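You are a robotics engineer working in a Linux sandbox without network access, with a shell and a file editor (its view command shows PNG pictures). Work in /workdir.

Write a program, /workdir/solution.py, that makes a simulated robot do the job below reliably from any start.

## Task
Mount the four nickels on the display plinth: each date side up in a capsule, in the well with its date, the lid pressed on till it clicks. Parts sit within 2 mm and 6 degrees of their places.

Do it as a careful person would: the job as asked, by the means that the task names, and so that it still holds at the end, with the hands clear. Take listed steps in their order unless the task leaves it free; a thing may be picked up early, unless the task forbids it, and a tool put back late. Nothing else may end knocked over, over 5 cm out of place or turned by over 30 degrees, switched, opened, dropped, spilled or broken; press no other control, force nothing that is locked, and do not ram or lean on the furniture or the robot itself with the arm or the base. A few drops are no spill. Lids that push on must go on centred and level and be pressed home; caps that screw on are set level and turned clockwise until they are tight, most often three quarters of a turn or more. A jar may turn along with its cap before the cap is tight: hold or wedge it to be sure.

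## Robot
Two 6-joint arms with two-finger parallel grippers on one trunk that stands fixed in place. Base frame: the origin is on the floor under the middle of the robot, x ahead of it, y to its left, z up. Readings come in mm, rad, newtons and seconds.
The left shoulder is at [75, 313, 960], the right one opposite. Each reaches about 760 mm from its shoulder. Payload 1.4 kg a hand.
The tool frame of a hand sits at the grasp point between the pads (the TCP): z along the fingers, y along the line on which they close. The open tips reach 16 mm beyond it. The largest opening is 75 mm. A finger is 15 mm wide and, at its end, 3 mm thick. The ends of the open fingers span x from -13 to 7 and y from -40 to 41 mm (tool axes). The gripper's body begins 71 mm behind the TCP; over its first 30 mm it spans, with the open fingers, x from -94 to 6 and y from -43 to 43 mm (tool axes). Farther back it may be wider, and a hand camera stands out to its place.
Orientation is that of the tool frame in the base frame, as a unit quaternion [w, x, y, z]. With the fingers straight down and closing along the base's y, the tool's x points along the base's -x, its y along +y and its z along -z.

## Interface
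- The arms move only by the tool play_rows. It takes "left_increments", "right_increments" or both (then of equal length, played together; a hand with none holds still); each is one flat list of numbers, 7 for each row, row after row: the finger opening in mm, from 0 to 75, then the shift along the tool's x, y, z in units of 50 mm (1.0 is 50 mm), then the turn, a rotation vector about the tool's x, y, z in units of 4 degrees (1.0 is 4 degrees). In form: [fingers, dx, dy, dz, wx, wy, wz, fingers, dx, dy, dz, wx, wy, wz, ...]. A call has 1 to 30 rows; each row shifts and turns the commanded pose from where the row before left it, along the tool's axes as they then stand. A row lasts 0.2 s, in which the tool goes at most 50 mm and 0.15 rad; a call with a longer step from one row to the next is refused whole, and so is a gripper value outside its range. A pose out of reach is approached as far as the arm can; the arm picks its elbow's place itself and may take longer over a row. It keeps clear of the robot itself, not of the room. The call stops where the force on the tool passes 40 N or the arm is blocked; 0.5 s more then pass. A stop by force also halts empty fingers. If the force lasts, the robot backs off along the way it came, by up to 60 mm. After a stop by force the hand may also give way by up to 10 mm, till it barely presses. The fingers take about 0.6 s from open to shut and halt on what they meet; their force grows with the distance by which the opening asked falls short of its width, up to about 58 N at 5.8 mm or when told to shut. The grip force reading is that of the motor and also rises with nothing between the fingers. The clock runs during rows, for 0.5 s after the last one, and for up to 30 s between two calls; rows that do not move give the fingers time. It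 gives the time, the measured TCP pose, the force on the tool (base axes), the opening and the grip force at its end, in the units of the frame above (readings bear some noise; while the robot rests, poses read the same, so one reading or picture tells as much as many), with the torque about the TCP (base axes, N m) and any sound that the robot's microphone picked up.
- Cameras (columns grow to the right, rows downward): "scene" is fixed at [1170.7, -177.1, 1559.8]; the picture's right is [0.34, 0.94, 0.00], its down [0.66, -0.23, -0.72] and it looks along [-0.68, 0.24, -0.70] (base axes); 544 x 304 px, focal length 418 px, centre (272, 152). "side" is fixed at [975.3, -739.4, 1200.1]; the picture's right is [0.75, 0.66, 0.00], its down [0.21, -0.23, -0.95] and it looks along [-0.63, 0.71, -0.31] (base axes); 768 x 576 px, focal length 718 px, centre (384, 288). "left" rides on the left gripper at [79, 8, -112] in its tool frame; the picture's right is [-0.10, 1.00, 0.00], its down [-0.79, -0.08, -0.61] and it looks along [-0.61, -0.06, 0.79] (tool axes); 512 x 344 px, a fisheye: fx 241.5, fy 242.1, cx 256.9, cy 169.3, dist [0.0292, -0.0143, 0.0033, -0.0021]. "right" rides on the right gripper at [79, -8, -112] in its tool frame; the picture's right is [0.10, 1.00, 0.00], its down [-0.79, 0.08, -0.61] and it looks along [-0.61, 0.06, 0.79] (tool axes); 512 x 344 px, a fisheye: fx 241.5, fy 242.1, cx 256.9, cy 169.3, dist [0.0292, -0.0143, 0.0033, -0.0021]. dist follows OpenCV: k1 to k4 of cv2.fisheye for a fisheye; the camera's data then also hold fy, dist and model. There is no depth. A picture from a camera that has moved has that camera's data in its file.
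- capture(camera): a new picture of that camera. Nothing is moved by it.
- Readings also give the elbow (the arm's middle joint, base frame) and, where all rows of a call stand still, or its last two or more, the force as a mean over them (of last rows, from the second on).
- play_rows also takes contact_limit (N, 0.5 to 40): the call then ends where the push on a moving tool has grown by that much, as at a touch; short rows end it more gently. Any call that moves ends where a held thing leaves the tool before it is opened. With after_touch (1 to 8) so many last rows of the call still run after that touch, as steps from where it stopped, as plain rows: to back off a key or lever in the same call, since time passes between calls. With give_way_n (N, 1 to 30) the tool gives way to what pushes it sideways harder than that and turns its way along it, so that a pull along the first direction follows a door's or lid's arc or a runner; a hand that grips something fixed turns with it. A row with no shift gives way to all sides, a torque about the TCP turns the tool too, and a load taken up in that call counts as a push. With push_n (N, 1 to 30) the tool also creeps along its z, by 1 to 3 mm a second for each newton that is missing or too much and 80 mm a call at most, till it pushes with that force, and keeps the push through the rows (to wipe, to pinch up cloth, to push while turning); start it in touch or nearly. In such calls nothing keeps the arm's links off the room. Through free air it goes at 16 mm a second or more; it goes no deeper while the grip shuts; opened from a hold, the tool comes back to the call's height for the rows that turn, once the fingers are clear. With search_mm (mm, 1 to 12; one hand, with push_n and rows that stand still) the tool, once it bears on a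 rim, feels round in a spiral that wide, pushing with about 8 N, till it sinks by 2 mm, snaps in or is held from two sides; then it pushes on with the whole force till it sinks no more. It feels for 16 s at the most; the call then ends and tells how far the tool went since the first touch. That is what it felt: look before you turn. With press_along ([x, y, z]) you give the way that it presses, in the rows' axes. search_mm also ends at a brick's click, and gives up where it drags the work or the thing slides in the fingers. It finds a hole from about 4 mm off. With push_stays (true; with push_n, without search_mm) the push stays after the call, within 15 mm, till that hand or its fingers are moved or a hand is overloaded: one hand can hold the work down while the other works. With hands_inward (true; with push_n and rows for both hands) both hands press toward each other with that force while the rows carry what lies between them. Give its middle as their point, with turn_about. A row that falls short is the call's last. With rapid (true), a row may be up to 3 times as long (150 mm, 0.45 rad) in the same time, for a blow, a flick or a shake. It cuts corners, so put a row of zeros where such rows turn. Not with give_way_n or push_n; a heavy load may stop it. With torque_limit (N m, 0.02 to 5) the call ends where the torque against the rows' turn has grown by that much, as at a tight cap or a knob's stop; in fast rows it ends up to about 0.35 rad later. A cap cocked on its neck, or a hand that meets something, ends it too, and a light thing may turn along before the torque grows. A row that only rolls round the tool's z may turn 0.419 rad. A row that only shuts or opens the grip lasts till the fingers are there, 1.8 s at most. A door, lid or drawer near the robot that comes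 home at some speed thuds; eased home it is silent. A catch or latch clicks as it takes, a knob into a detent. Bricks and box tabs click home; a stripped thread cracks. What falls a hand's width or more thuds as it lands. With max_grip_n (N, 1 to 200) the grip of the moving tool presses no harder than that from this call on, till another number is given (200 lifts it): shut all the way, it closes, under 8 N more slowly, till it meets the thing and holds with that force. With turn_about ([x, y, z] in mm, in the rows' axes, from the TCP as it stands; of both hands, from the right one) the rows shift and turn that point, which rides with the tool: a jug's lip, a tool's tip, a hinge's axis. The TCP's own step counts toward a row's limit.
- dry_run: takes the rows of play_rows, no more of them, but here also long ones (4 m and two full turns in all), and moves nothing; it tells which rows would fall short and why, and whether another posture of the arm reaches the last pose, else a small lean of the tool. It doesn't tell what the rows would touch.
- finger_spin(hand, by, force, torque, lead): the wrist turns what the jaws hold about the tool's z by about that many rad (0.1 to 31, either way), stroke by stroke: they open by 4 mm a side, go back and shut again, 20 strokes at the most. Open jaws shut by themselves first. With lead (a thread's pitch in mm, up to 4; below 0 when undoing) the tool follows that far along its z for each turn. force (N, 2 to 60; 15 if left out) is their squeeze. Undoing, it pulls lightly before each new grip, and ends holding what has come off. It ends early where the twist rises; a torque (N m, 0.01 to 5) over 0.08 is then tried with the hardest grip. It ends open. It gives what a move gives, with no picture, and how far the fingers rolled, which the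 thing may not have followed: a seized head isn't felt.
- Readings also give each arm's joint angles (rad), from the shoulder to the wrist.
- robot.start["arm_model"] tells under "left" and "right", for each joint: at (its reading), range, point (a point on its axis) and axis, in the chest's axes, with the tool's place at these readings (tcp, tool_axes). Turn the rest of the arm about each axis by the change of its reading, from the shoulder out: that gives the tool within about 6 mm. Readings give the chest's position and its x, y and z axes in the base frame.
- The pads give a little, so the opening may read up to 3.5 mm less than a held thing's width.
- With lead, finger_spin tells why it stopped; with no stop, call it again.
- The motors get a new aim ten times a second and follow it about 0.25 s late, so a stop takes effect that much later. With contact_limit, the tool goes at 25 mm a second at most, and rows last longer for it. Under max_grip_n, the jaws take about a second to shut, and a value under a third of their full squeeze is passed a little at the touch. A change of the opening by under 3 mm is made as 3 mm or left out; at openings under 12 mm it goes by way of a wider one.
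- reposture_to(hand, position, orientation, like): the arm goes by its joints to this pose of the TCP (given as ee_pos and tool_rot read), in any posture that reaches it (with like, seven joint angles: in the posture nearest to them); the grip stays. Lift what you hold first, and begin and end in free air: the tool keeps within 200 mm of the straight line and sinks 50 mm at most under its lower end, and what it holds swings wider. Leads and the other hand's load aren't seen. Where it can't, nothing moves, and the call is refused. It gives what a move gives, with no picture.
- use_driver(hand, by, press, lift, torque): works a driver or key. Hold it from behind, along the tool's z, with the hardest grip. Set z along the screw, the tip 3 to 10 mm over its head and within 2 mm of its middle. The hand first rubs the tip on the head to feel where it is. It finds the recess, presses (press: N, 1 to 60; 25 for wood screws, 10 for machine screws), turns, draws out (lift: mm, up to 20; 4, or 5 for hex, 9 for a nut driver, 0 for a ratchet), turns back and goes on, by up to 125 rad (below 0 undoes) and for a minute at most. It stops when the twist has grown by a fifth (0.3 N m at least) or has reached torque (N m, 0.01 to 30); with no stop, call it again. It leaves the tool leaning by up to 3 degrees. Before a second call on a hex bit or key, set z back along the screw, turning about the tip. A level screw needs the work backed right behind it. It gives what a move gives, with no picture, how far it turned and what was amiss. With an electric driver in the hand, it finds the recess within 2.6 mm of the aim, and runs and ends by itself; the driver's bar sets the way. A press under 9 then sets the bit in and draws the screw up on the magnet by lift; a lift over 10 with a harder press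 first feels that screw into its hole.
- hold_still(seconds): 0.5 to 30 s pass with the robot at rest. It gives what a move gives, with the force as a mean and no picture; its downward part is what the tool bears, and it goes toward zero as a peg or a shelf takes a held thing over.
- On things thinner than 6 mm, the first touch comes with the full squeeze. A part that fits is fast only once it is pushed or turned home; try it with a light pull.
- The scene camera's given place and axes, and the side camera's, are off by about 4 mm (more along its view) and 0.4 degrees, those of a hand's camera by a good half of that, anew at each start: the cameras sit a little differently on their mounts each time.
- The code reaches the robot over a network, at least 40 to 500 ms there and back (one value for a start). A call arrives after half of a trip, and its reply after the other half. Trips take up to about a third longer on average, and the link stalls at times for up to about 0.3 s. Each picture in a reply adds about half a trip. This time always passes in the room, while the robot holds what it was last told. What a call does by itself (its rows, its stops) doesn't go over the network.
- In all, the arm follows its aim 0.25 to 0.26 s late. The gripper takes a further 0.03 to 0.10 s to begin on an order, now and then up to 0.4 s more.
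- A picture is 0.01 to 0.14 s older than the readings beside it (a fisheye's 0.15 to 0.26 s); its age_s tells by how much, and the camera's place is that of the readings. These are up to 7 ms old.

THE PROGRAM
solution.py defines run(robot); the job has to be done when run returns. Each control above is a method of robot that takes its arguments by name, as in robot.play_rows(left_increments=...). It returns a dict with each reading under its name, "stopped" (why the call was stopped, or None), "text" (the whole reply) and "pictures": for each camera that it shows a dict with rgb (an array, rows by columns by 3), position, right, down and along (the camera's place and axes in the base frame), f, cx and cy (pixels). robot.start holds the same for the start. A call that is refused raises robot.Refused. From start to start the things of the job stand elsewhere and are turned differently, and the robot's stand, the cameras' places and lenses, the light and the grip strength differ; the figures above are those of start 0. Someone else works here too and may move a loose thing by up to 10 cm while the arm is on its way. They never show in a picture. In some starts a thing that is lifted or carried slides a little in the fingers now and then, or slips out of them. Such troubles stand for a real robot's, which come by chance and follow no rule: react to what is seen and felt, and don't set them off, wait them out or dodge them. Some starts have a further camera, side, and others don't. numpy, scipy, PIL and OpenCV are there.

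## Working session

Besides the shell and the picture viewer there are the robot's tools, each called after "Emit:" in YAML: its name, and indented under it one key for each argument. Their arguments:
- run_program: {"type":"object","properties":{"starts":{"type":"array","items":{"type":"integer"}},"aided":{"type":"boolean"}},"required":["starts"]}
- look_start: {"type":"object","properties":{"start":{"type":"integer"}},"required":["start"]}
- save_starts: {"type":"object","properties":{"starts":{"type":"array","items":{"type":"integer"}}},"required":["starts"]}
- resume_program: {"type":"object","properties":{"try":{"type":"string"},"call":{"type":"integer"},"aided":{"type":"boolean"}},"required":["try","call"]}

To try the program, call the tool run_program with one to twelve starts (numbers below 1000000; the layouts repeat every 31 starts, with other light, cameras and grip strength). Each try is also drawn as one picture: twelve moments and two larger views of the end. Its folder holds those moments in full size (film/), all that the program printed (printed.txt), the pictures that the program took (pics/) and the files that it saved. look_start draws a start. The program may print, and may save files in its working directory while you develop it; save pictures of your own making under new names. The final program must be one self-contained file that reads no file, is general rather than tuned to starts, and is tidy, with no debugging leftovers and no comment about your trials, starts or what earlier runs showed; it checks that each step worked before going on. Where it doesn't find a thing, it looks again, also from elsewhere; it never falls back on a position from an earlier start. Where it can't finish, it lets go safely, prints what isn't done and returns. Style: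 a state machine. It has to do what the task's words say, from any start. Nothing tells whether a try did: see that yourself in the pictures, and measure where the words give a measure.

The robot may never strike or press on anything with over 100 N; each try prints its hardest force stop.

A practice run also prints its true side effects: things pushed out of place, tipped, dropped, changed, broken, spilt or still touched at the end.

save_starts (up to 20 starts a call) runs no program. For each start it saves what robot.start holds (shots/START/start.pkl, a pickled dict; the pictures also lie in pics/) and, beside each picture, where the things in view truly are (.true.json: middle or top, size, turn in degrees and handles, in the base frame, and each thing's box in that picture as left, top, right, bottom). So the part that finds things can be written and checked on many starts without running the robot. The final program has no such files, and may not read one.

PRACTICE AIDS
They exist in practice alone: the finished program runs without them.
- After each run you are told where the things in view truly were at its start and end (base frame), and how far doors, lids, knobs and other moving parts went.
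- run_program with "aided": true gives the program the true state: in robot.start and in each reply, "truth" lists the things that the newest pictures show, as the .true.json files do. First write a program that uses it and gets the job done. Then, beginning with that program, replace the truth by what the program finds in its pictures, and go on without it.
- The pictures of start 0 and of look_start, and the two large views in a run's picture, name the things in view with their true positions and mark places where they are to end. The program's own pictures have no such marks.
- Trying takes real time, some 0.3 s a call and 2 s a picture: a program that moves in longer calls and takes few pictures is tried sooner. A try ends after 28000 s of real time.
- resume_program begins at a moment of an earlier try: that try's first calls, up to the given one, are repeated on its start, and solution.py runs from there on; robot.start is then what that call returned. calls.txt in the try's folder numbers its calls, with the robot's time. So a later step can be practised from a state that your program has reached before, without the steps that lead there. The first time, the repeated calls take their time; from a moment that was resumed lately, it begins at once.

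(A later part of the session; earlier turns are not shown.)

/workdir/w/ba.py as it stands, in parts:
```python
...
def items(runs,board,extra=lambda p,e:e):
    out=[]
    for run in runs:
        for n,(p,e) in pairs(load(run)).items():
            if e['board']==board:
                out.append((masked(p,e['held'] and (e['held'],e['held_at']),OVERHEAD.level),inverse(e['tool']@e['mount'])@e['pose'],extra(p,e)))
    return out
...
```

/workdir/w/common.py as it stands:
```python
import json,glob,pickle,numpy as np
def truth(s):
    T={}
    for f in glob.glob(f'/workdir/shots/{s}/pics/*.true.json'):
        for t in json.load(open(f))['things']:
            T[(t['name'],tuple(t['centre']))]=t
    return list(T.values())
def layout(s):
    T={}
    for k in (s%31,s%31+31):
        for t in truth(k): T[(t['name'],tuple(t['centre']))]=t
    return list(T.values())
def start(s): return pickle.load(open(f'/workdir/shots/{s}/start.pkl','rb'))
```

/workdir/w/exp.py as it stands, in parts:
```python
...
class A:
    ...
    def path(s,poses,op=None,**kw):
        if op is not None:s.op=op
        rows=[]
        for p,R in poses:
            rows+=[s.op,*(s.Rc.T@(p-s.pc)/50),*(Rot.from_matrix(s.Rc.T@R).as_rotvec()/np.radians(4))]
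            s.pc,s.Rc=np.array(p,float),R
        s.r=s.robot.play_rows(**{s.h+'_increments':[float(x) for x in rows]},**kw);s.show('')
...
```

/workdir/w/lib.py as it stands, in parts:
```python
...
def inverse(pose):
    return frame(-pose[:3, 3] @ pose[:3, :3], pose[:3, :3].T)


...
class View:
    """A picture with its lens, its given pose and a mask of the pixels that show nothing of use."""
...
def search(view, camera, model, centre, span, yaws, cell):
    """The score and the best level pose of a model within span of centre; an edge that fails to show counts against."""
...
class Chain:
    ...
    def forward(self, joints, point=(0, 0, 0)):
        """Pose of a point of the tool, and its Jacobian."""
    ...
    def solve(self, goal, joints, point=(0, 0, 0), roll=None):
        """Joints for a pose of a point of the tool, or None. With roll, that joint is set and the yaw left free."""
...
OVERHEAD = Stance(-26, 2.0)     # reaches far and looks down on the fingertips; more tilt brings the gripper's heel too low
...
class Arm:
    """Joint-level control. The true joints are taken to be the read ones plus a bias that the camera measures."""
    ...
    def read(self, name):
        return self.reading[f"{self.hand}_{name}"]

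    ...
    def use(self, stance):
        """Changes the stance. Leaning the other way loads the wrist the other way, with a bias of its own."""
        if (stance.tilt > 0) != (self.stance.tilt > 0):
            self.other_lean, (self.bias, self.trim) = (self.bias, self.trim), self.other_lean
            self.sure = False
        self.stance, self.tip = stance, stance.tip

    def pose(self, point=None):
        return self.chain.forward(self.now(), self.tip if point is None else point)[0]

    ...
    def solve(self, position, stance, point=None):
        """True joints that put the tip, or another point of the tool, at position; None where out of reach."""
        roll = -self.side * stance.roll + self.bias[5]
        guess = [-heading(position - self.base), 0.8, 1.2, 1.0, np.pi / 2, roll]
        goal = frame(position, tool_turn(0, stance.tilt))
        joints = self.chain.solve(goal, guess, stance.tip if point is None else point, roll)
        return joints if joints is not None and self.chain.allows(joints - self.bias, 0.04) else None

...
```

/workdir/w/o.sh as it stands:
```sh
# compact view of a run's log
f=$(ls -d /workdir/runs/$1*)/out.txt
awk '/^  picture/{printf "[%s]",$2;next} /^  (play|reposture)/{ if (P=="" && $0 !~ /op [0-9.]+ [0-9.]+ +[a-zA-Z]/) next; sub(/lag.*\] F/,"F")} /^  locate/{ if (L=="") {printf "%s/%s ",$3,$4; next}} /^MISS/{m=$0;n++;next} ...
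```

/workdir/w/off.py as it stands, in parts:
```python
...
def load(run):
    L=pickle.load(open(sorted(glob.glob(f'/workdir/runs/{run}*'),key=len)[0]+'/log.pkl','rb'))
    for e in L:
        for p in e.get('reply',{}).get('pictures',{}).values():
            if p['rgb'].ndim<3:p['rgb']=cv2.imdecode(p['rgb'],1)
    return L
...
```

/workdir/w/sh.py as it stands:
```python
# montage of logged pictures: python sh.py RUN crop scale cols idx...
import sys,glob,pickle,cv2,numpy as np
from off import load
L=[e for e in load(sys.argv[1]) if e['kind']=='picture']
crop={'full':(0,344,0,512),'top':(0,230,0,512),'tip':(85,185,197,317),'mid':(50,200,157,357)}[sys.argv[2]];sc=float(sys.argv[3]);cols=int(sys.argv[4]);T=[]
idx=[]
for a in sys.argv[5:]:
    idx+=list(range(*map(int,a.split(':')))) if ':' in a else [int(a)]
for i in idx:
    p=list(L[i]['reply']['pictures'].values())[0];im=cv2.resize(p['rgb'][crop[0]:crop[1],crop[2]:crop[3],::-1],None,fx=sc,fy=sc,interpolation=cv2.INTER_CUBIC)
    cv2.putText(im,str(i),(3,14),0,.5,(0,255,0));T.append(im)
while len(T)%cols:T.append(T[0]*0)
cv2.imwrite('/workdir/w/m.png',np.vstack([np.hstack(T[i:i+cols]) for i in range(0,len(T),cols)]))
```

```bash
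cd /workdir && python - <<'E'
import sys;sys.path.insert(0,'w')
from common import *
import collections
print(layout(0)[:2])
c=collections.Counter();H={}
for s in range(31):
    for t in layout(s):
        c[t['name']]+=1;H.setdefault(t['name'],[]).append(t)
for k,v in c.most_common(): print(k,v,{a:b for a,b in H[k][0].items() if a not in('name','box')})
E
grep -a "^CHECK coin.*tilt [1-9]" runs/02[6-8]*/out.txt; grep -a "^CHECK.*-2.9" runs/02[6-8]*/out.txt
```

```text
[{'name': 'display plinth', 'centre': [652.0, 91.0, 769.0], 'size': [210.0, 80.0, 18.0], 'yaw': 21.0, 'tilt': 0, 'foot_top_z': [760.0, 778.0], 'box': [97, 224, 133, 264]}, {'name': 'coin capsule', 'centre': [542.0, 348.0, 780.0], 'size': [31.0, 31.0, 6.0], 'yaw': -94.0, 'tilt': 0, 'foot_top_z': [777.0, 783.0], 'box': [202, 223, 217, 235]}]
coin capsule 126 {'centre': [542.0, 348.0, 780.0], 'size': [31.0, 31.0, 6.0], 'yaw': -94.0, 'tilt': 0, 'foot_top_z': [777.0, 783.0]}
capsule lid 124 {'centre': [408.0, -99.0, 781.0], 'size': [35.0, 35.0, 4.0], 'yaw': -58.0, 'tilt': 0, 'foot_top_z': [779.0, 783.0]}
modern nickel 32 {'centre': [437.0, 87.0, 780.0], 'size': [21.0, 21.0, 2.0], 'yaw': -41.0, 'tilt': 0, 'foot_top_z': [779.0, 781.0]}
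display plinth 31 {'centre': [652.0, 91.0, 769.0], 'size': [210.0, 80.0, 18.0], 'yaw': 21.0, 'tilt': 0, 'foot_top_z': [760.0, 778.0]}
old nickel 31 {'centre': [434.0, 136.0, 780.0], 'size': [21.0, 21.0, 2.0], 'yaw': -116.0, 'tilt': 0, 'foot_top_z': [779.0, 781.0]}
dark war nickel 31 {'centre': [440.0, 37.0, 780.0], 'size': [21.0, 21.0, 2.0], 'yaw': -91.0, 'tilt': 0, 'foot_top_z': [779.0, 781.0]}
shiny nickel 31 {'centre': [430.0, 186.0, 780.0], 'size': [21.0, 21.0, 2.0], 'yaw': -66.0, 'tilt': 0, 'foot_top_z': [779.0, 781.0]}
capsule board 28 {'centre': [570.0, 318.0, 768.0], 'size': [100.0, 110.0, 17.0], 'yaw': -94.0, 'tilt': 0, 'foot_top_z': [760.0, 777.0]}
lid board 27 {'centre': [448.0, -107.0, 771.0], 'size': [100.0, 110.0, 22.0], 'yaw': -58.0, 'tilt': 0, 'foot_top_z': [760.0, 782.0]}
find board 23 {'centre': [423.0, 111.0, 769.0], 'size': [200.0, 62.0, 19.0], 'yaw': -86.0, 'tilt': 0, 'foot_top_z': [760.0, 779.0]}
coin case lid 1 {'centre': [619.0, 285.0, 785.0], 'handles': [[555.0, 285.0, 786.0]], 'moves': 'turns', 'axis': [0.0, 1.0, 0.0], 'pivot': [677.0, 285.0, 780.0], 'now': -0.0, 'shut_open': [0.0, 105.0]}
runs/028_start138/out.txt:CHECK coin False [0. 0. 0.] truth dark war nickel z 21.0 tilt 9 [ 0.4 -0.5]
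runs/028_start138/out.txt:CHECK coin True [ 0.22 -1.15  0.  ] truth shiny nickel z 21.0 tilt 10 [ 0.7 -1.5]
runs/028_start152/out.txt:CHECK capsule True [-2.9  -0.21  0.  ] truth coin capsule z 22.0 tilt 0 
```

```bash
cd /workdir && python - <<'E'
import sys;sys.path.insert(0,'w')
from common import *
import cv2
T=[cv2.resize(start(s)['pictures']['scene']['rgb'][60:280,60:500,::-1],None,fx=1.0,fy=1.0) for s in range(0,16)]
cv2.imwrite('w/m.png',np.vstack([np.hstack(T[i:i+4]) for i in range(0,16,4)]))
E
```

```text
(no output)
```

View /workdir/w/m.png

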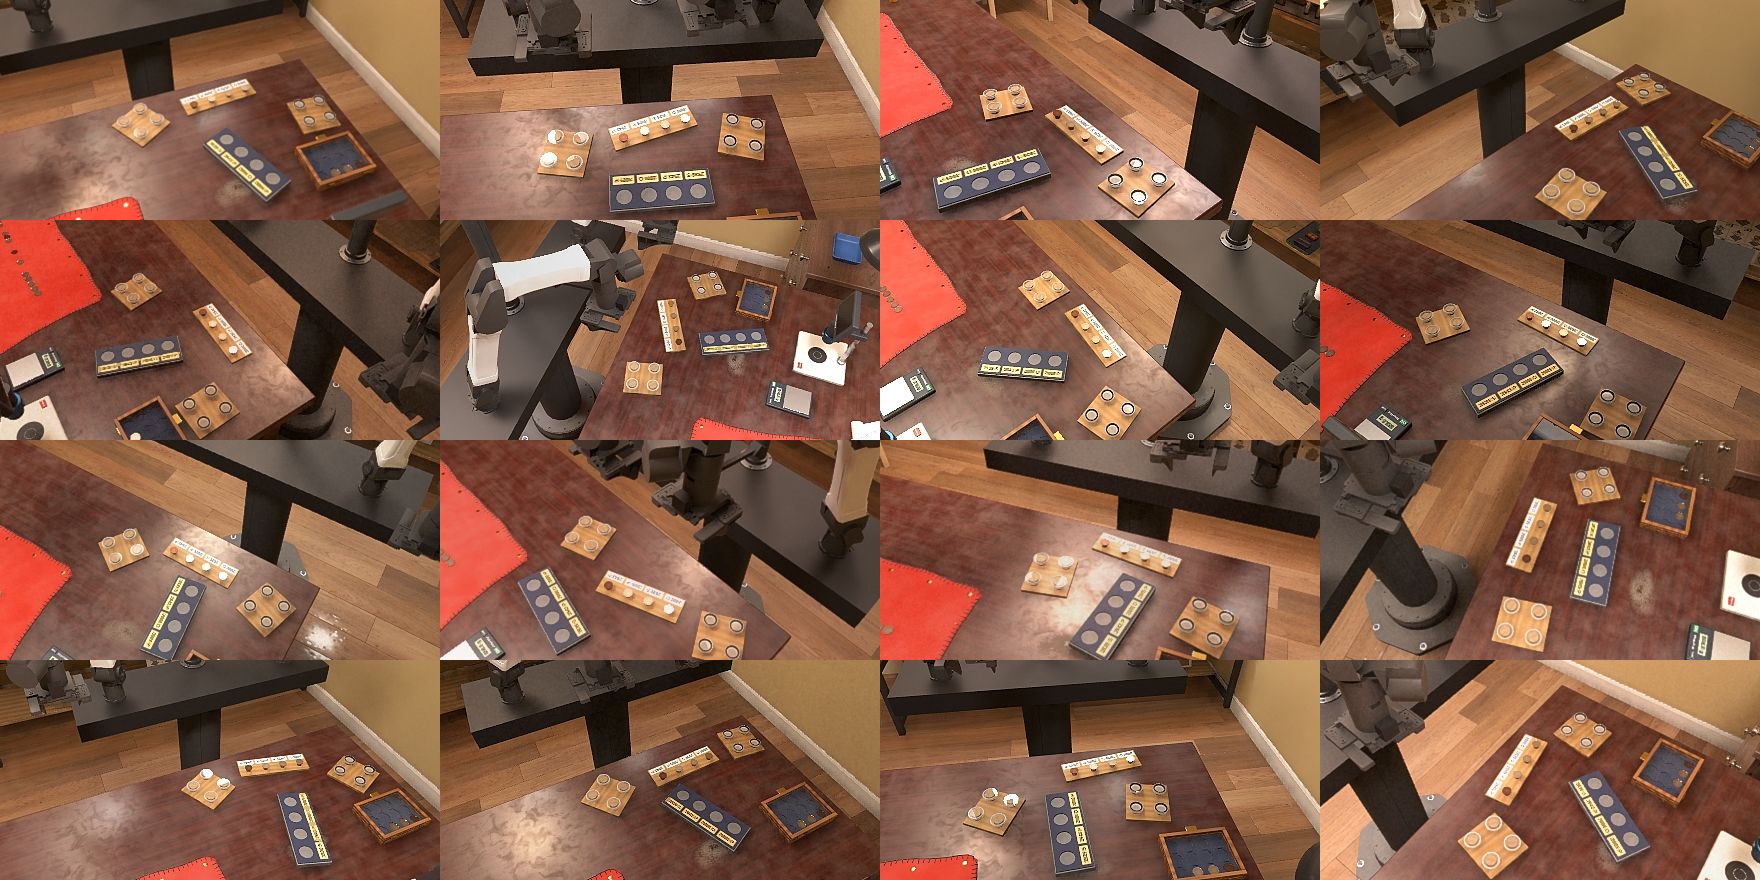

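```bash
cd /workdir && sh w/o.sh 028_start138 | grep -a -B7 -A22 "tilt 9\|tilt 10" | grep -av "^@\|DECIDE" | cut -c1-170; sh w/o.sh 028_start152 | grep -a -B7 "CHECK capsule True \[-2.9"; ls runs/028_start138 | grep -v job
```

```text
PUT coin left plinth [-25.23 11.4 23.59] spare 23.16
[55]239/0.98  surprise [-1.66 -5.92 0.92] [-1.75 0.04 -0.27] False
 held coin 25 0.93 -> [74.92 11.95 19. ]
[56]223/0.99 (2)MISS [1.67 2.99 0.18]  held coin 24 0.89 -> [74.85 11.95 19. ]
[57]207/0.98 [58]208/0.98 [59]206/0.97 [60]207/0.98 (16)MISS [-0.31 -0.72  0.15] @ 177 check
[61]216/0.94  sight coin 18 0.5 -> [-24.23 9.05 18. ]
CHECK coin False [0. 0. 0.] truth dark war nickel z 21.0 tilt 9 [ 0.4 -0.5]
PICK capsule left capsule [28. 30. 17.] spare 102.2
[62]274/0.98  surprise [5.48 0.05 1.48] [ 1.11 0.89 -2.75] False
 sight capsule 96 1.0 -> [28.02 30.02 17. ]
[63]268/0.96 (2)MISS [ 1.7   0.57 -1.8 ]  sight capsule 96 1.0 -> [28.03 29.97 17. ]
[64]255/0.94 (4)MISS [ 0.89 -0.01  0.15]  sight capsule 96 1.0 -> [28.05 29.94 17. ]
HELD [ 1.87 0. -2.81] 30.4
PUT capsule left plinth [25. 12. 16.49] spare 55.86
[65]274/0.91  surprise [ 0.53 4.93 -1.1 ] [-1.15 -0.04 2.81] False
 held capsule 86 1.0 -> [27.13 29.93 17. ]
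[66]213/0.84 (2)MISS [ 1.75  2.12 -0.15]  held capsule 85 1.0 -> [28.05 29.93 17. ]
[67]198/0.84 (3)MISS [0.16 0.53 0.41] @ 197 check
[68]242/0.79  sight capsule 92 1.0 -> [25.44 11.41 15.5 ]
CHECK capsule True [ 0.44 -0.59 -0. ] truth coin capsule z 18.0 tilt 0 [ 0.9 -0.5]
PICK coin left coin [-75. 12. 19.] spare 217.84
[69]229/0.93  surprise [-4.53 3.29 0.53] [1.37 0.36 0.34] False
 sight coin 38 0.88 -> [-74.73 12.1 19. ]
[70]208/0.92 (2)MISS [-1.32  1.52 -0.87]  sight coin 43 0.9 -> [-74.83 12.01 19. ]
--
PUT coin left plinth [25.44 11.41 23.31] spare 57.52
[72]273/0.9  surprise [ 2.25 -2.72 -0.19] [-1.68 -0.09 -0.04] False
 held coin 12 0.43 -> [-76.2 11.67 19. ]
[73]220/0.81 (2)MISS [1.54 2.4  0.15]  held coin 13 0.5 -> [-74.3 11.92 19. ]
[74]198/0.81 [75]209/0.83 [76]205/0.84 [77]207/0.84 (15)MISS [-0.   -0.92  0.13] @ 230 check
[78]228/0.79  sight coin 27 0.75 -> [25.66 10.25 18. ]
CHECK coin True [ 0.22 -1.15 0. ] truth shiny nickel z 21.0 tilt 10 [ 0.7 -1.5]
PICK lid right lid [-28. 30. 19.] spare 119.45
[79]215/0.98  surprise [25.76 -5.92 -0.65] [ 1.18 -0.51 1.23] False
 sight lid 38 1.0 -> [-28.01 30.03 19. ]
[80]205/0.92 (2)MISS [-1.61 -0.77 -0.17]  sight lid 48 1.0 -> [-28.03 30.01 19. ]
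[81]200/0.9 [82]199/0.9 (11)MISS [-0.74 -0.2   0.14]  sight lid 48 1.0 -> [-28.09 30.03 19. ]
HELD [0.15 0. 0.23] 34.0
PUT lid right plinth [-25.23 11.4 20.23] spare 56.94
[83]353/0.91  surprise [12.34 -2.81 1.61] [-1.92 0.09 -0.02] False
 held lid 32 1.0 -> [-28.59 30.07 19. ]
[84]361/0.95 (2)MISS [ 1.49  0.02 -0.31]  held lid 32 1.0 -> [-28.05 30.1 19. ]
[85]356/0.93 [86]366/0.96 (5)MISS [-0.53  0.19  0.32] @ 264 check
[87]367/0.93  sight lid 48 1.0 -> [-24.72 11.79 18.5 ]
CHECK lid True [0.51 0.39 0. ] truth capsule lid z 22.0 tilt 0 [0.5 0.5]
[88]381/0.93 (3)MISS [-0.96 -0.43 -1.06]  play r 532.9 tip [508.76 -33.6 777.87] F [1.2, -1.4, 14.9] op 3.3 0.0 heard: snap
PRESS 13 True [ 13. 90. 41. 68. 103. 2.]
[89]381/0.93  sight lid 33 1.0 -> [-24.39 11.47 18.5 ]
PRESSED True [ 0.61 -0.53] truth capsule lid z 21.0 tilt 0 [1.5 0.4]
@ 363 put
PUT capsule left coin [75. 12. 19.7] spare 41.54
[110]201/0.91  surprise [ 6.07 -4.01 -1.23] [ 0.92 -1.13 -0.76] False
 held capsule 83 1.0 -> [ 28.12 -29.91 17. ]
[111]211/0.91 (2)MISS [ 0.94 -0.6   1.64]  held capsule 83 1.0 -> [ 28. -29.98 17. ]
[112]218/0.91 (2)MISS [ 0.59  0.66 -0.83] @ 371 check
[113]227/0.92  sight capsule 96 1.0 -> [72.1 11.79 19. ]
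CHECK capsule True [-2.9 -0.21 0. ] truth coin capsule z 22.0 tilt 0 
calls.txt
film
film.png
log.pkl
out.txt
pics
printed.txt
solution.py
```

```bash
cd /workdir/w && python - <<'E'
from off import *
L=[e for e in load('028_start138') if e['kind']=='picture']
for e in L[58:112]:
    t=e['reply']['truth']
    if t:
        t=t['things'] if isinstance(t,dict) else t
        print(e['n'],e['t'],[(x['name'][:4],x['centre'],x['tilt']) for x in t if x['name'][:4] in('dark','shin')])
E
python sh.py 028_start138 tip 3.5 4 60 61 65 68 77 78 83 86
```

```text
58 324.9 [('dark', [516.0, -29.0, 785.0], 3), ('shin', [419.0, 207.0, 780.0], 0)]
59 328.2 [('dark', [517.0, -28.0, 785.0], 3), ('shin', [419.0, 207.0, 780.0], 0)]
60 331.6 [('dark', [516.0, -27.0, 784.0], 4), ('shin', [419.0, 207.0, 780.0], 0)]
61 334.3 [('dark', [516.0, -27.0, 781.0], 9), ('shin', [419.0, 207.0, 780.0], 0)]
62 338.9 [('dark', [516.0, -27.0, 781.0], 9), ('shin', [419.0, 207.0, 780.0], 0)]
63 342.3 [('dark', [516.0, -27.0, 781.0], 9), ('shin', [419.0, 207.0, 780.0], 0)]
64 351.8 [('dark', [516.0, -27.0, 781.0], 9), ('shin', [419.0, 207.0, 780.0], 0)]
65 359.9 [('dark', [516.0, -27.0, 781.0], 9), ('shin', [419.0, 207.0, 780.0], 0)]
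66 363.3 [('dark', [516.0, -27.0, 781.0], 9), ('shin', [419.0, 207.0, 780.0], 0)]
67 369.6 [('dark', [516.0, -27.0, 781.0], 9), ('shin', [419.0, 207.0, 780.0], 0)]
68 372.4 [('dark', [516.0, -27.0, 781.0], 8), ('shin', [419.0, 207.0, 780.0], 0)]
69 376.6 [('dark', [516.0, -27.0, 781.0], 8), ('shin', [419.0, 207.0, 780.0], 0)]
70 380.0 [('dark', [516.0, -27.0, 781.0], 8), ('shin', [419.0, 207.0, 780.0], 0)]
71 392.6 [('dark', [516.0, -27.0, 781.0], 8), ('shin', [419.0, 207.0, 780.0], 0)]
72 400.4 [('dark', [516.0, -27.0, 781.0], 8), ('shin', [468.0, -36.0, 824.0], 3)]
73 403.7 [('dark', [516.0, -27.0, 781.0], 8), ('shin', [465.0, -37.0, 792.0], 1)]
74 423.0 [('dark', [516.0, -27.0, 781.0], 8), ('shin', [468.0, -33.0, 784.0], 1)]
75 429.5 [('dark', [516.0, -27.0, 781.0], 8), ('shin', [466.0, -35.0, 784.0], 1)]
76 432.8 [('dark', [516.0, -27.0, 781.0], 8), ('shin', [465.0, -34.0, 784.0], 1)]
77 439.3 [('dark', [516.0, -27.0, 781.0], 8), ('shin', [466.0, -33.0, 784.0], 1)]
78 442.0 [('dark', [517.0, -28.0, 781.0], 8), ('shin', [466.0, -33.0, 781.0], 10)]
79 464.1 [('dark', [517.0, -28.0, 781.0], 8), ('shin', [466.0, -33.0, 781.0], 10)]
80 467.7 [('dark', [517.0, -28.0, 781.0], 8), ('shin', [466.0, -33.0, 781.0], 10)]
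81 474.1 [('dark', [517.0, -28.0, 781.0], 8), ('shin', [466.0, -33.0, 781.0], 10)]
82 496.6 [('dark', [517.0, -28.0, 781.0], 8), ('shin', [466.0, -33.0, 781.0], 10)]
83 503.6 [('dark', [517.0, -28.0, 781.0], 8), ('shin', [466.0, -33.0, 781.0], 10)]
84 507.0 [('dark', [517.0, -28.0, 781.0], 8), ('shin', [466.0, -33.0, 781.0], 10)]
85 513.5 [('dark', [517.0, -28.0, 779.0], 0), ('shin', [466.0, -33.0, 781.0], 10)]
86 516.9 [('dark', [517.0, -28.0, 779.0], 0), ('shin', [466.0, -33.0, 781.0], 10)]
87 519.6 [('dark', [516.0, -27.0, 779.0], 0), ('shin', [466.0, -33.0, 781.0], 10)]
88 526.4 [('dark', [516.0, -27.0, 779.0], 0), ('shin', [466.0, -33.0, 781.0], 10)]
89 537.4 [('dark', [516.0, -27.0, 779.0], 0), ('shin', [466.0, -33.0, 781.0], 10)]
90 539.8 [('dark', [516.0, -27.0, 779.0], 0), ('shin', [466.0, -33.0, 781.0], 10)]
91 543.0 [('dark', [516.0, -27.0, 779.0], 0), ('shin', [466.0, -33.0, 781.0], 10)]
92 549.3 [('dark', [516.0, -27.0, 779.0], 0), ('shin', [466.0, -33.0, 781.0], 10)]
93 552.6 [('dark', [516.0, -27.0, 779.0], 0), ('shin', [466.0, -33.0, 781.0], 10)]
94 555.9 [('dark', [516.0, -27.0, 779.0], 0), ('shin', [466.0, -33.0, 781.0], 10)]
95 561.8 [('dark', [516.0, -27.0, 779.0], 0), ('shin', [466.0, -33.0, 781.0], 10)]
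96 565.2 [('dark', [516.0, -27.0, 779.0], 0), ('shin', [466.0, -33.0, 781.0], 10)]
97 574.7 [('dark', [516.0, -27.0, 779.0], 0), ('shin', [466.0, -34.0, 780.0], 0)]
98 587.6 [('dark', [516.0, -27.0, 779.0], 0), ('shin', [467.0, -34.0, 779.0], 0)]
99 590.9 [('dark', [516.0, -27.0, 779.0], 0), ('shin', [466.0, -34.0, 779.0], 0)]
100 593.6 [('dark', [516.0, -27.0, 779.0], 0), ('shin', [466.0, -34.0, 779.0], 0)]
101 597.3 [('dark', [516.0, -27.0, 779.0], 0), ('shin', [466.0, -34.0, 779.0], 0)]
102 608.1 [('dark', [516.0, -27.0, 779.0], 0), ('shin', [466.0, -34.0, 779.0], 0)]
103 626.7 [('dark', [516.0, -27.0, 779.0], 0), ('shin', [466.0, -34.0, 779.0], 0)]
104 630.0 [('dark', [516.0, -27.0, 779.0], 0), ('shin', [466.0, -34.0, 779.0], 0)]
105 633.1 [('dark', [516.0, -27.0, 779.0], 0), ('shin', [466.0, -34.0, 779.0], 0)]
106 640.8 [('dark', [516.0, -27.0, 779.0], 0), ('shin', [466.0, -34.0, 779.0], 0)]
107 644.2 [('dark', [516.0, -27.0, 779.0], 0), ('shin', [466.0, -34.0, 779.0], 0)]
108 650.5 [('dark', [516.0, -27.0, 779.0], 0), ('shin', [466.0, -34.0, 779.0], 0)]
109 653.2 [('dark', [516.0, -27.0, 779.0], 0), ('shin', [466.0, -34.0, 779.0], 0)]
110 675.5 [('dark', [516.0, -27.0, 779.0], 0), ('shin', [466.0, -34.0, 779.0], 0)]
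111 679.0 [('dark', [516.0, -27.0, 779.0], 0), ('shin', [466.0, -34.0, 779.0], 0)]
```

View /workdir/w/m.png

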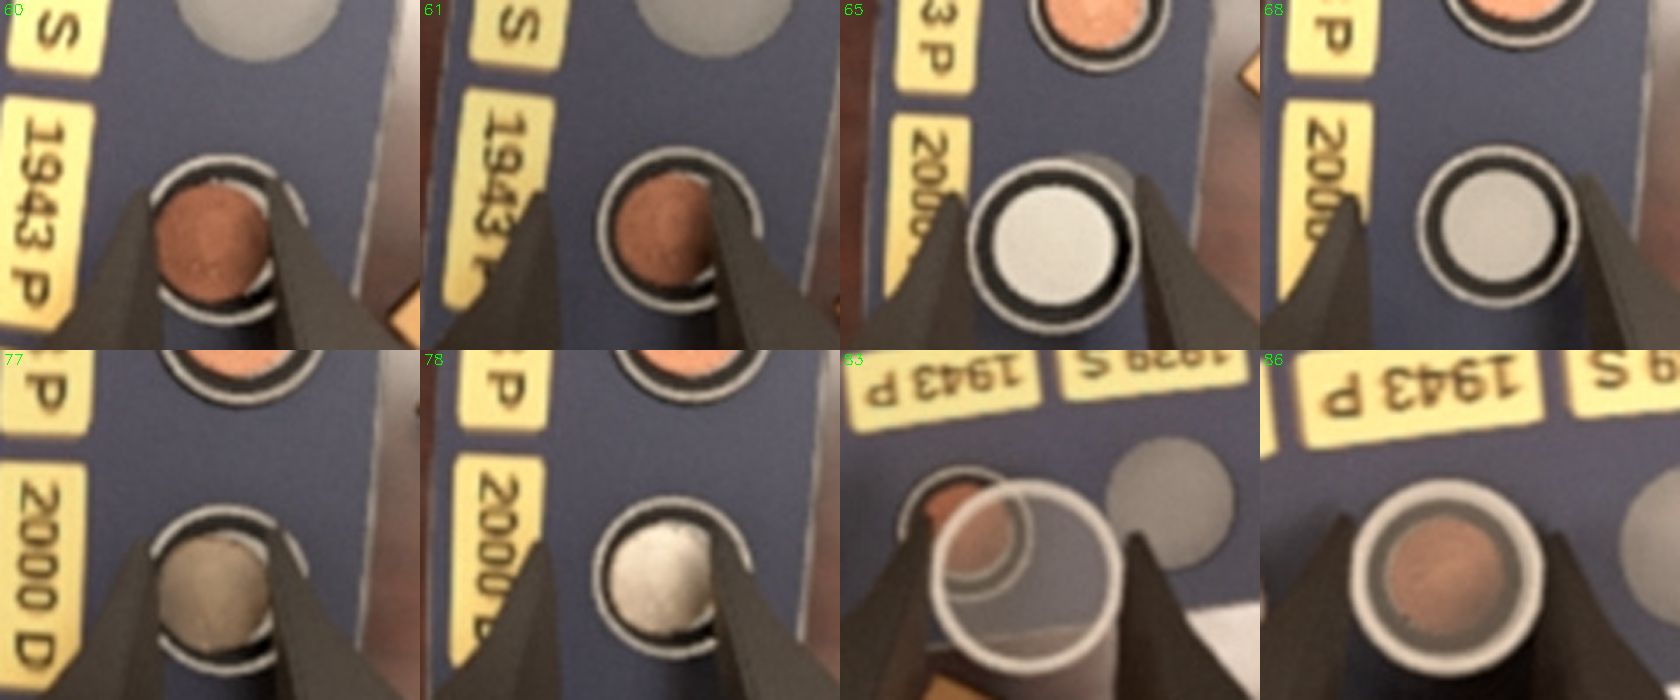

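```bash
cd /workdir && awk '/^PUT coin left plinth \[-25/{f=1} f{print} /^CHECK/{if(f)exit}' runs/028_start138/out.txt | grep -av "locate\|picture" | cut -c1-150 | sed 's/  */ /g' | head -60; python - <<'E'
import re,glob,numpy as np
for f in sorted(glob.glob('/workdir/runs/02[68]*/out.txt')):
    L=open(f).read().split('\n');D=[]
    for i,l in enumerate(L):
        if re.match(r'@ \d+ check',l):
            p=[np.array(re.search(r'tip \[(.*?)\]',x).group(1).split(),float) for x in L[i-2:i]]
            D.append((p[1]-p[0])[:2])
    print(f,np.round(np.linalg.norm(D,axis=1),1))
E
```

```text
PUT coin left plinth [-25.23 11.4 23.59] spare 23.16
 play l 289.7 tip [520.05 -30.65 821.61] lag [ 4.2 10.2 -6.4 3.3 0.8 -3.1] F [-3.2, 4.7, 0.5] op 20.1 16.2 
 surprise [-1.66 -5.92 0.92] [-1.75 0.04 -0.27] False
 held coin 25 0.93 [ 0.03 -0. ] [0. 0.] -> [74.92 11.95 19. ]
 play l 292.9 tip [519.65 -33.83 792. ] lag [-1.2 1.2 -0.5 0.9 -0.5 1.8] F [1.2, -1.9, 0.4] op 20.1 16.2 
MISS [0.37 0.53 0.8 ]
MISS [1.67 2.99 0.18]
 held coin 24 0.89 [-0.04 -0. ] [0.01 0. ] -> [74.85 11.95 19. ]
 play l 296.0 tip [519.44 -29.27 782.54] lag [-1. 2.7 -1.5 -5.9 4.1 1.9] F [-3.1, 3.8, 0.2] op 20.1 15.9 
MISS [ 0.53 -2.37 0.34]
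 play l 299.2 tip [521.71 -31.81 782.8 ] lag [-0.8 -2.6 7.9 -4.8 1.7 -2.1] F [-1.6, 1.1, -0.8] op 20.1 15.8 
MISS [-1.36 0.44 0.6 ]
 play l 302.4 tip [521.56 -31.85 782.95] lag [-0.4 1.7 -1.2 4.8 1.8 2. ] F [-3.1, 3.0, 0.1] op 20.1 16.2 
MISS [-1.2 0.45 0.75]
 play l 305.6 tip [520.01 -30.36 783.44] lag [ 0.3 5.8 -4.9 -2.2 3.5 3.9] F [-1.3, 0.8, 0.9] op 20.1 15.8 
MISS [ 0.12 -1.22 1.24]
 play l 308.8 tip [520.06 -30.17 782.19] lag [-0.2 2. -2. -4.3 -0.1 2. ] F [-3.3, 3.7, 0.0] op 20.1 15.9 
MISS [ 0.05 -1.4 -0.01]
 play l 312.1 tip [520.53 -29.42 782.75] lag [ 0.4 4.4 -6.5 -2.2 -5. 4. ] F [0.9, -1.5, -0.1] op 20.1 16.7 
MISS [-0.51 -2.07 0.55]
 play l 315.3 tip [520.53 -31.13 782.04] lag [-0.3 -2.1 4.8 -8. -2.4 1.9] F [-0.9, 1.1, 1.3] op 20.1 16.2 
MISS [-0.28 -0.38 -0.16]
MISS [-0.62 -0.57 0.2 ]
 play l 318.6 tip [520.74 -34.25 783.22] lag [-1.8 -0.1 5.3 -1.7 2. -0.1] F [-1.3, 3.2, 0.9] op 20.1 16.0 
MISS [-0.16 2.28 1.02]
 play l 321.8 tip [521.13 -32.51 783.37] lag [ 0.3 -0.2 7.7 -6.1 1.8 -0. ] F [1.9, -1.7, 0.8] op 20.1 16.1 
MISS [-0.79 0.62 1.17]
 play l 324.9 tip [520.49 -32.86 783.3 ] lag [-0.2 3.6 1.5 -1.3 4. 1.9] F [-1.3, 0.6, 0.3] op 20.1 15.8 
MISS [-0.11 0.87 1.1 ]
MISS [0.04 1.08 0.97]
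 play l 328.2 tip [521.1 -32.78 782.87] lag [-1. 2.4 -0.4 3.9 -0.4 1.9] F [-1.9, 2.7, 0.3] op 20.1 16.4 
MISS [-0.51 0.84 0.67]
MISS [-0.49 0.9 1. ]
 play l 331.6 tip [520.77 -31.02 782.64] lag [-0.8 2.9 -3.7 3.2 -6. 3.9] F [0.6, -1.9, 0.4] op 20.1 16.3 
MISS [-0.52 -0.86 0.44]
MISS [-0.31 -0.72 0.15]
 play l 332.7 tip [521.45 -28.64 783.49] lag [ 0.9 3.9 -3.8 -2.3 -15.2 3.8] F [1.2, -1.9, 0.6] op 28.1 0.0 
 play l 334.3 tip [518.77 -24.96 789.02] lag [ 0.3 -21.1 -12.1 10.5 -3.6 4.9] F [0.0, 1.0, -1.6] op 28.1 0.1 
@ 177 check
 sight coin 18 0.5 [ 1. -2.36] [0.04 0. ] -> [-24.23 9.05 18. ]
CHECK coin False [0. 0. 0.] truth dark war nickel z 21.0 tilt 9 [ 0.4 -0.5]
/workdir/runs/026_start10/out.txt [3.9 4.3 3.8 4.3 4.8 4.3 2.7 4.2 2.1 0.1 2.4 4.1]
/workdir/runs/026_start2/out.txt [0.5 2.3 2.8 2.9 4.4 4.4 3.7 3.8 3.1]
/workdir/runs/026_start3/out.txt [3.7 3.3]
/workdir/runs/026_start8/out.txt [4.2 4.3 3.  4.8 4.5 5.2 2.4 2.3]
/workdir/runs/028_start124/out.txt [0.2 3.9]
/workdir/runs/028_start138/out.txt [5.2 4.6 4.3 3.6 3.8 3.4 3.9 4.1 3.6 5.3 4.  6.5 2.9]
/workdir/runs/028_start146/out.txt [4.9 4.8 4.5 5.3 4.8 4.7 3.8 4.8 2.6 3.7 3.7 3.5]
/workdir/runs/028_start152/out.txt [2.4 4.9 3.4 4.2 4.1 5.3 4.7 4.6 4.5 4.3 1.8 5.8 4.3 4.2 4.3 6.3 4.9]
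```

```bash
cd /workdir && python - <<'E'
import re,glob,numpy as np
np.set_printoptions(precision=1,suppress=True,linewidth=200)
for f in sorted(glob.glob('/workdir/runs/02[68]*/out.txt')):
    L=open(f).read().split('\n');D=[];R=[]
    for i,l in enumerate(L):
        if re.match(r'@ \d+ check',l):
            P=[x for x in L[i-12:i] if x.startswith('  play')][-3:]
            p=[np.array(re.search(r'tip \[(.*?)\]',x).group(1).split(),float) for x in P]
            g=[np.array(re.search(r'lag \[(.*?)\]',x).group(1).split(),float) for x in P]
            D.append(g[1]-g[0]);R.append(np.r_[g[2],p[2][2]-p[1][2]])
    print(f);print(np.abs(D).max(1), np.abs(D).argmax(1));print('rise lag',np.mean(R,0),np.std(R,0))
E
sed -n 1,3p runs/028_start138/calls.txt | cut -c1-300; python - <<'E'
import sys;sys.path.insert(0,'/workdir/w')
from off import *
from common import start
class R: start=start(14)
a=Arm(R,'left');a.use(OVERHEAD)
for r in (400,500,580):
    q=a.solve(np.array([a.base[0]+r,a.base[1],783]),OVERHEAD);q2=a.solve(np.array([a.base[0]+r,a.base[1],803]),OVERHEAD)
    p,J=a.chain.forward(q,a.tip);print(r,q,(q2-q)*1e3,'close dir',p[:3,1]);print(J[:3].round())
E
```

```text
/workdir/runs/026_start10/out.txt
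[3.9 1.9 4.6 6.1 0.2 1.1 2.  5.  7.  5.8 3.2 1.6] [4 3 3 5 2 3 5 5 5 3 3 0]
rise lag [  0.4 -18.1  -6.5   7.9   1.2   1.3  12.9] [1.2 2.6 5.2 5.2 2.  1.5 3.3]
/workdir/runs/026_start2/out.txt
[10.5  1.7  2.4  0.2  0.7  1.3  2.1  5.1  2.1] [3 4 2 0 1 3 2 3 3]
rise lag [  0.1 -21.7  -1.6   4.4   0.5  -2.   10.4] [ 0.9  7.8 11.9 11.3  2.4  2.3  2.9]
/workdir/runs/026_start3/out.txt
[2.  7.2] [5 3]
rise lag [  0.4 -14.2 -12.6  11.9   1.3   3.   11.1] [0.2 0.  0.2 1.5 0.8 1.1 1.8]
/workdir/runs/026_start8/out.txt
[ 9.2  1.8  6.7  0.6  0.2  4.  10.3  5.2] [3 5 2 0 0 5 3 3]
rise lag [ -1.8 -17.2 -16.   17.2  -1.   10.5   9.8] [ 1.6  2.  10.6 10.4  2.3  6.3  4.7]
/workdir/runs/028_start124/out.txt
[6.2 0.9] [3 0]
rise lag [  0.2 -19.2  -2.3   8.5  -1.5   2.5  11.2] [ 0.5  1.3 12.3  5.1  0.9  2.5  3.9]
/workdir/runs/028_start138/out.txt
[2.1 9.2 2.3 7.3 0.3 2.4 6.8 2.  4.2 1.8 0.3 3.3 0.7] [3 4 3 4 0 2 3 5 3 2 0 3 0]
rise lag [ -0.5 -16.4 -14.8  12.8  -0.5   0.6  10.6] [1.2 4.4 8.9 6.8 2.5 2.5 2.3]
/workdir/runs/028_start146/out.txt
[5.6 3.4 6.8 1.2 0.7 2.4 2.  6.  2.  1.9 1.5 3.1] [4 2 3 2 1 3 4 5 4 0 2 3]
rise lag [  0.6 -17.6  -8.    6.    1.8   0.1  11.8] [0.7 4.3 7.7 5.7 2.8 2.5 2.4]
/workdir/runs/028_start152/out.txt
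[ 6.   4.1  1.   3.4  1.7  5.2  8.9  1.1 14.9  0.6  1.9  1.   6.9  2.2  3.   0.3  1.2] [5 4 3 3 4 4 3 2 2 0 5 5 2 4 3 0 2]
rise lag [ -0.5 -18.  -11.4   8.9   1.8  -1.1  10.5] [0.7 4.7 8.4 5.7 2.7 3.1 2.7]
1 8.9 s play_rows
2 15.1 s play_rows
3 16.7 s play_rows
400 [ 0.26  0.54  2.08  0.33  1.99 -2.  ] [  0.   -55.02 -16.48  71.49  -0.     0.  ] close dir [ 0.79 -0.61  0.  ]
[[   0. -171. -389. -212.   21.  -29.]
 [-400.   46.  105.   57.  152.   23.]
 [   0. -366. -230.  -57.  103.   -0.]]
500 [ 0.21  0.85  1.52  0.6   1.99 -2.  ] [ -0.   -39.66 -16.67  56.33  -0.     0.  ] close dir [ 0.82 -0.57  0.  ]
[[   0. -173. -344. -215.   13.  -31.]
 [-500.   37.   73.   46.  153.   21.]
 [   0. -469. -271.  -57.  103.   -0.]]
580 [ 0.18  1.21  0.8   0.95  1.99 -2.  ] [ -0.   -25.15 -30.51  55.65   0.     0.  ] close dir [ 0.84 -0.54  0.  ]
[[   0. -174. -266. -216.    9.  -31.]
 [-580.   32.   49.   40.  153.   20.]
 [   0. -550. -304.  -57.  103.   -0.]]
```

```bash
cd /workdir/w && python - <<'E'
from off import *
for run in ('026_start10','028_start138','028_start146','028_start152'):
    L=load(run);job=pickle.load(open(sorted(glob.glob(f'/workdir/runs/{run}/job*.pkl'))[-1],'rb'))
    A={a.hand:a for a in job.arms};D=[];O=[]
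    for i,e in enumerate(L):
        if e['kind']=='picture' and e['hand'] in e['reply']['pictures']:
            a=A[e['hand']];v=View(e['reply']['pictures'][e['hand']])
            tool=v.pose@inverse(a.given_mount);last=a.chain.forward(e['q'])[0]
            if e['tool'][2,3]<800:
                d=(tool-last)[:3,3];D.append(np.linalg.norm(d[:2]))
                nx=next(x for x in L[i:] if x['kind']=='play')
                if np.abs(nx['aim']-e['aim']).max()<1e-9 and nx['opening']>e['opening']+3:
                    O.append((np.linalg.norm(d[:2]),np.linalg.norm((a.chain.forward(nx['q'])[0]-last)[:2,3])))
    print(run,np.percentile(D,[50,75,90,97]).round(2));print(np.array(O).T.round(1))
E
```

```text
026_start10 [1.46 1.54 1.64 1.77]
[[1.1]
 [0.8]]
028_start138 [0.28 0.43 0.65 1.08]
[[0.1 0.3 0.2 0.2 0.3 0.1 0.2 0.3 0.7 0.6 0.3 0.3 0.5]
 [0.2 2.5 0.6 1.4 0.2 0.7 1.  0.4 1.4 0.4 0.2 0.6 0.4]]
028_start146 [0.47 0.69 0.82 1.24]
[[0.5 0.7 0.5 0.5 0.3 0.5 0.5 0.8 0.1 0.4 0.7 0.6]
 [1.2 0.8 1.3 0.2 0.1 0.2 0.7 0.3 0.3 0.9 0.5 0.9]]
028_start152 [0.28 0.5  0.8  0.91]
[[0.1 0.2 0.2 0.6 0.1 0.1 0.3 0.2 0.3 0.4 0.3 0.2 0.2 0.5 0.4 0.2]
 [0.6 0.6 0.4 1.6 0.1 0.1 0.4 0.3 3.  0.4 0.3 0.3 1.  0.8 0.2 0.5]]
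```

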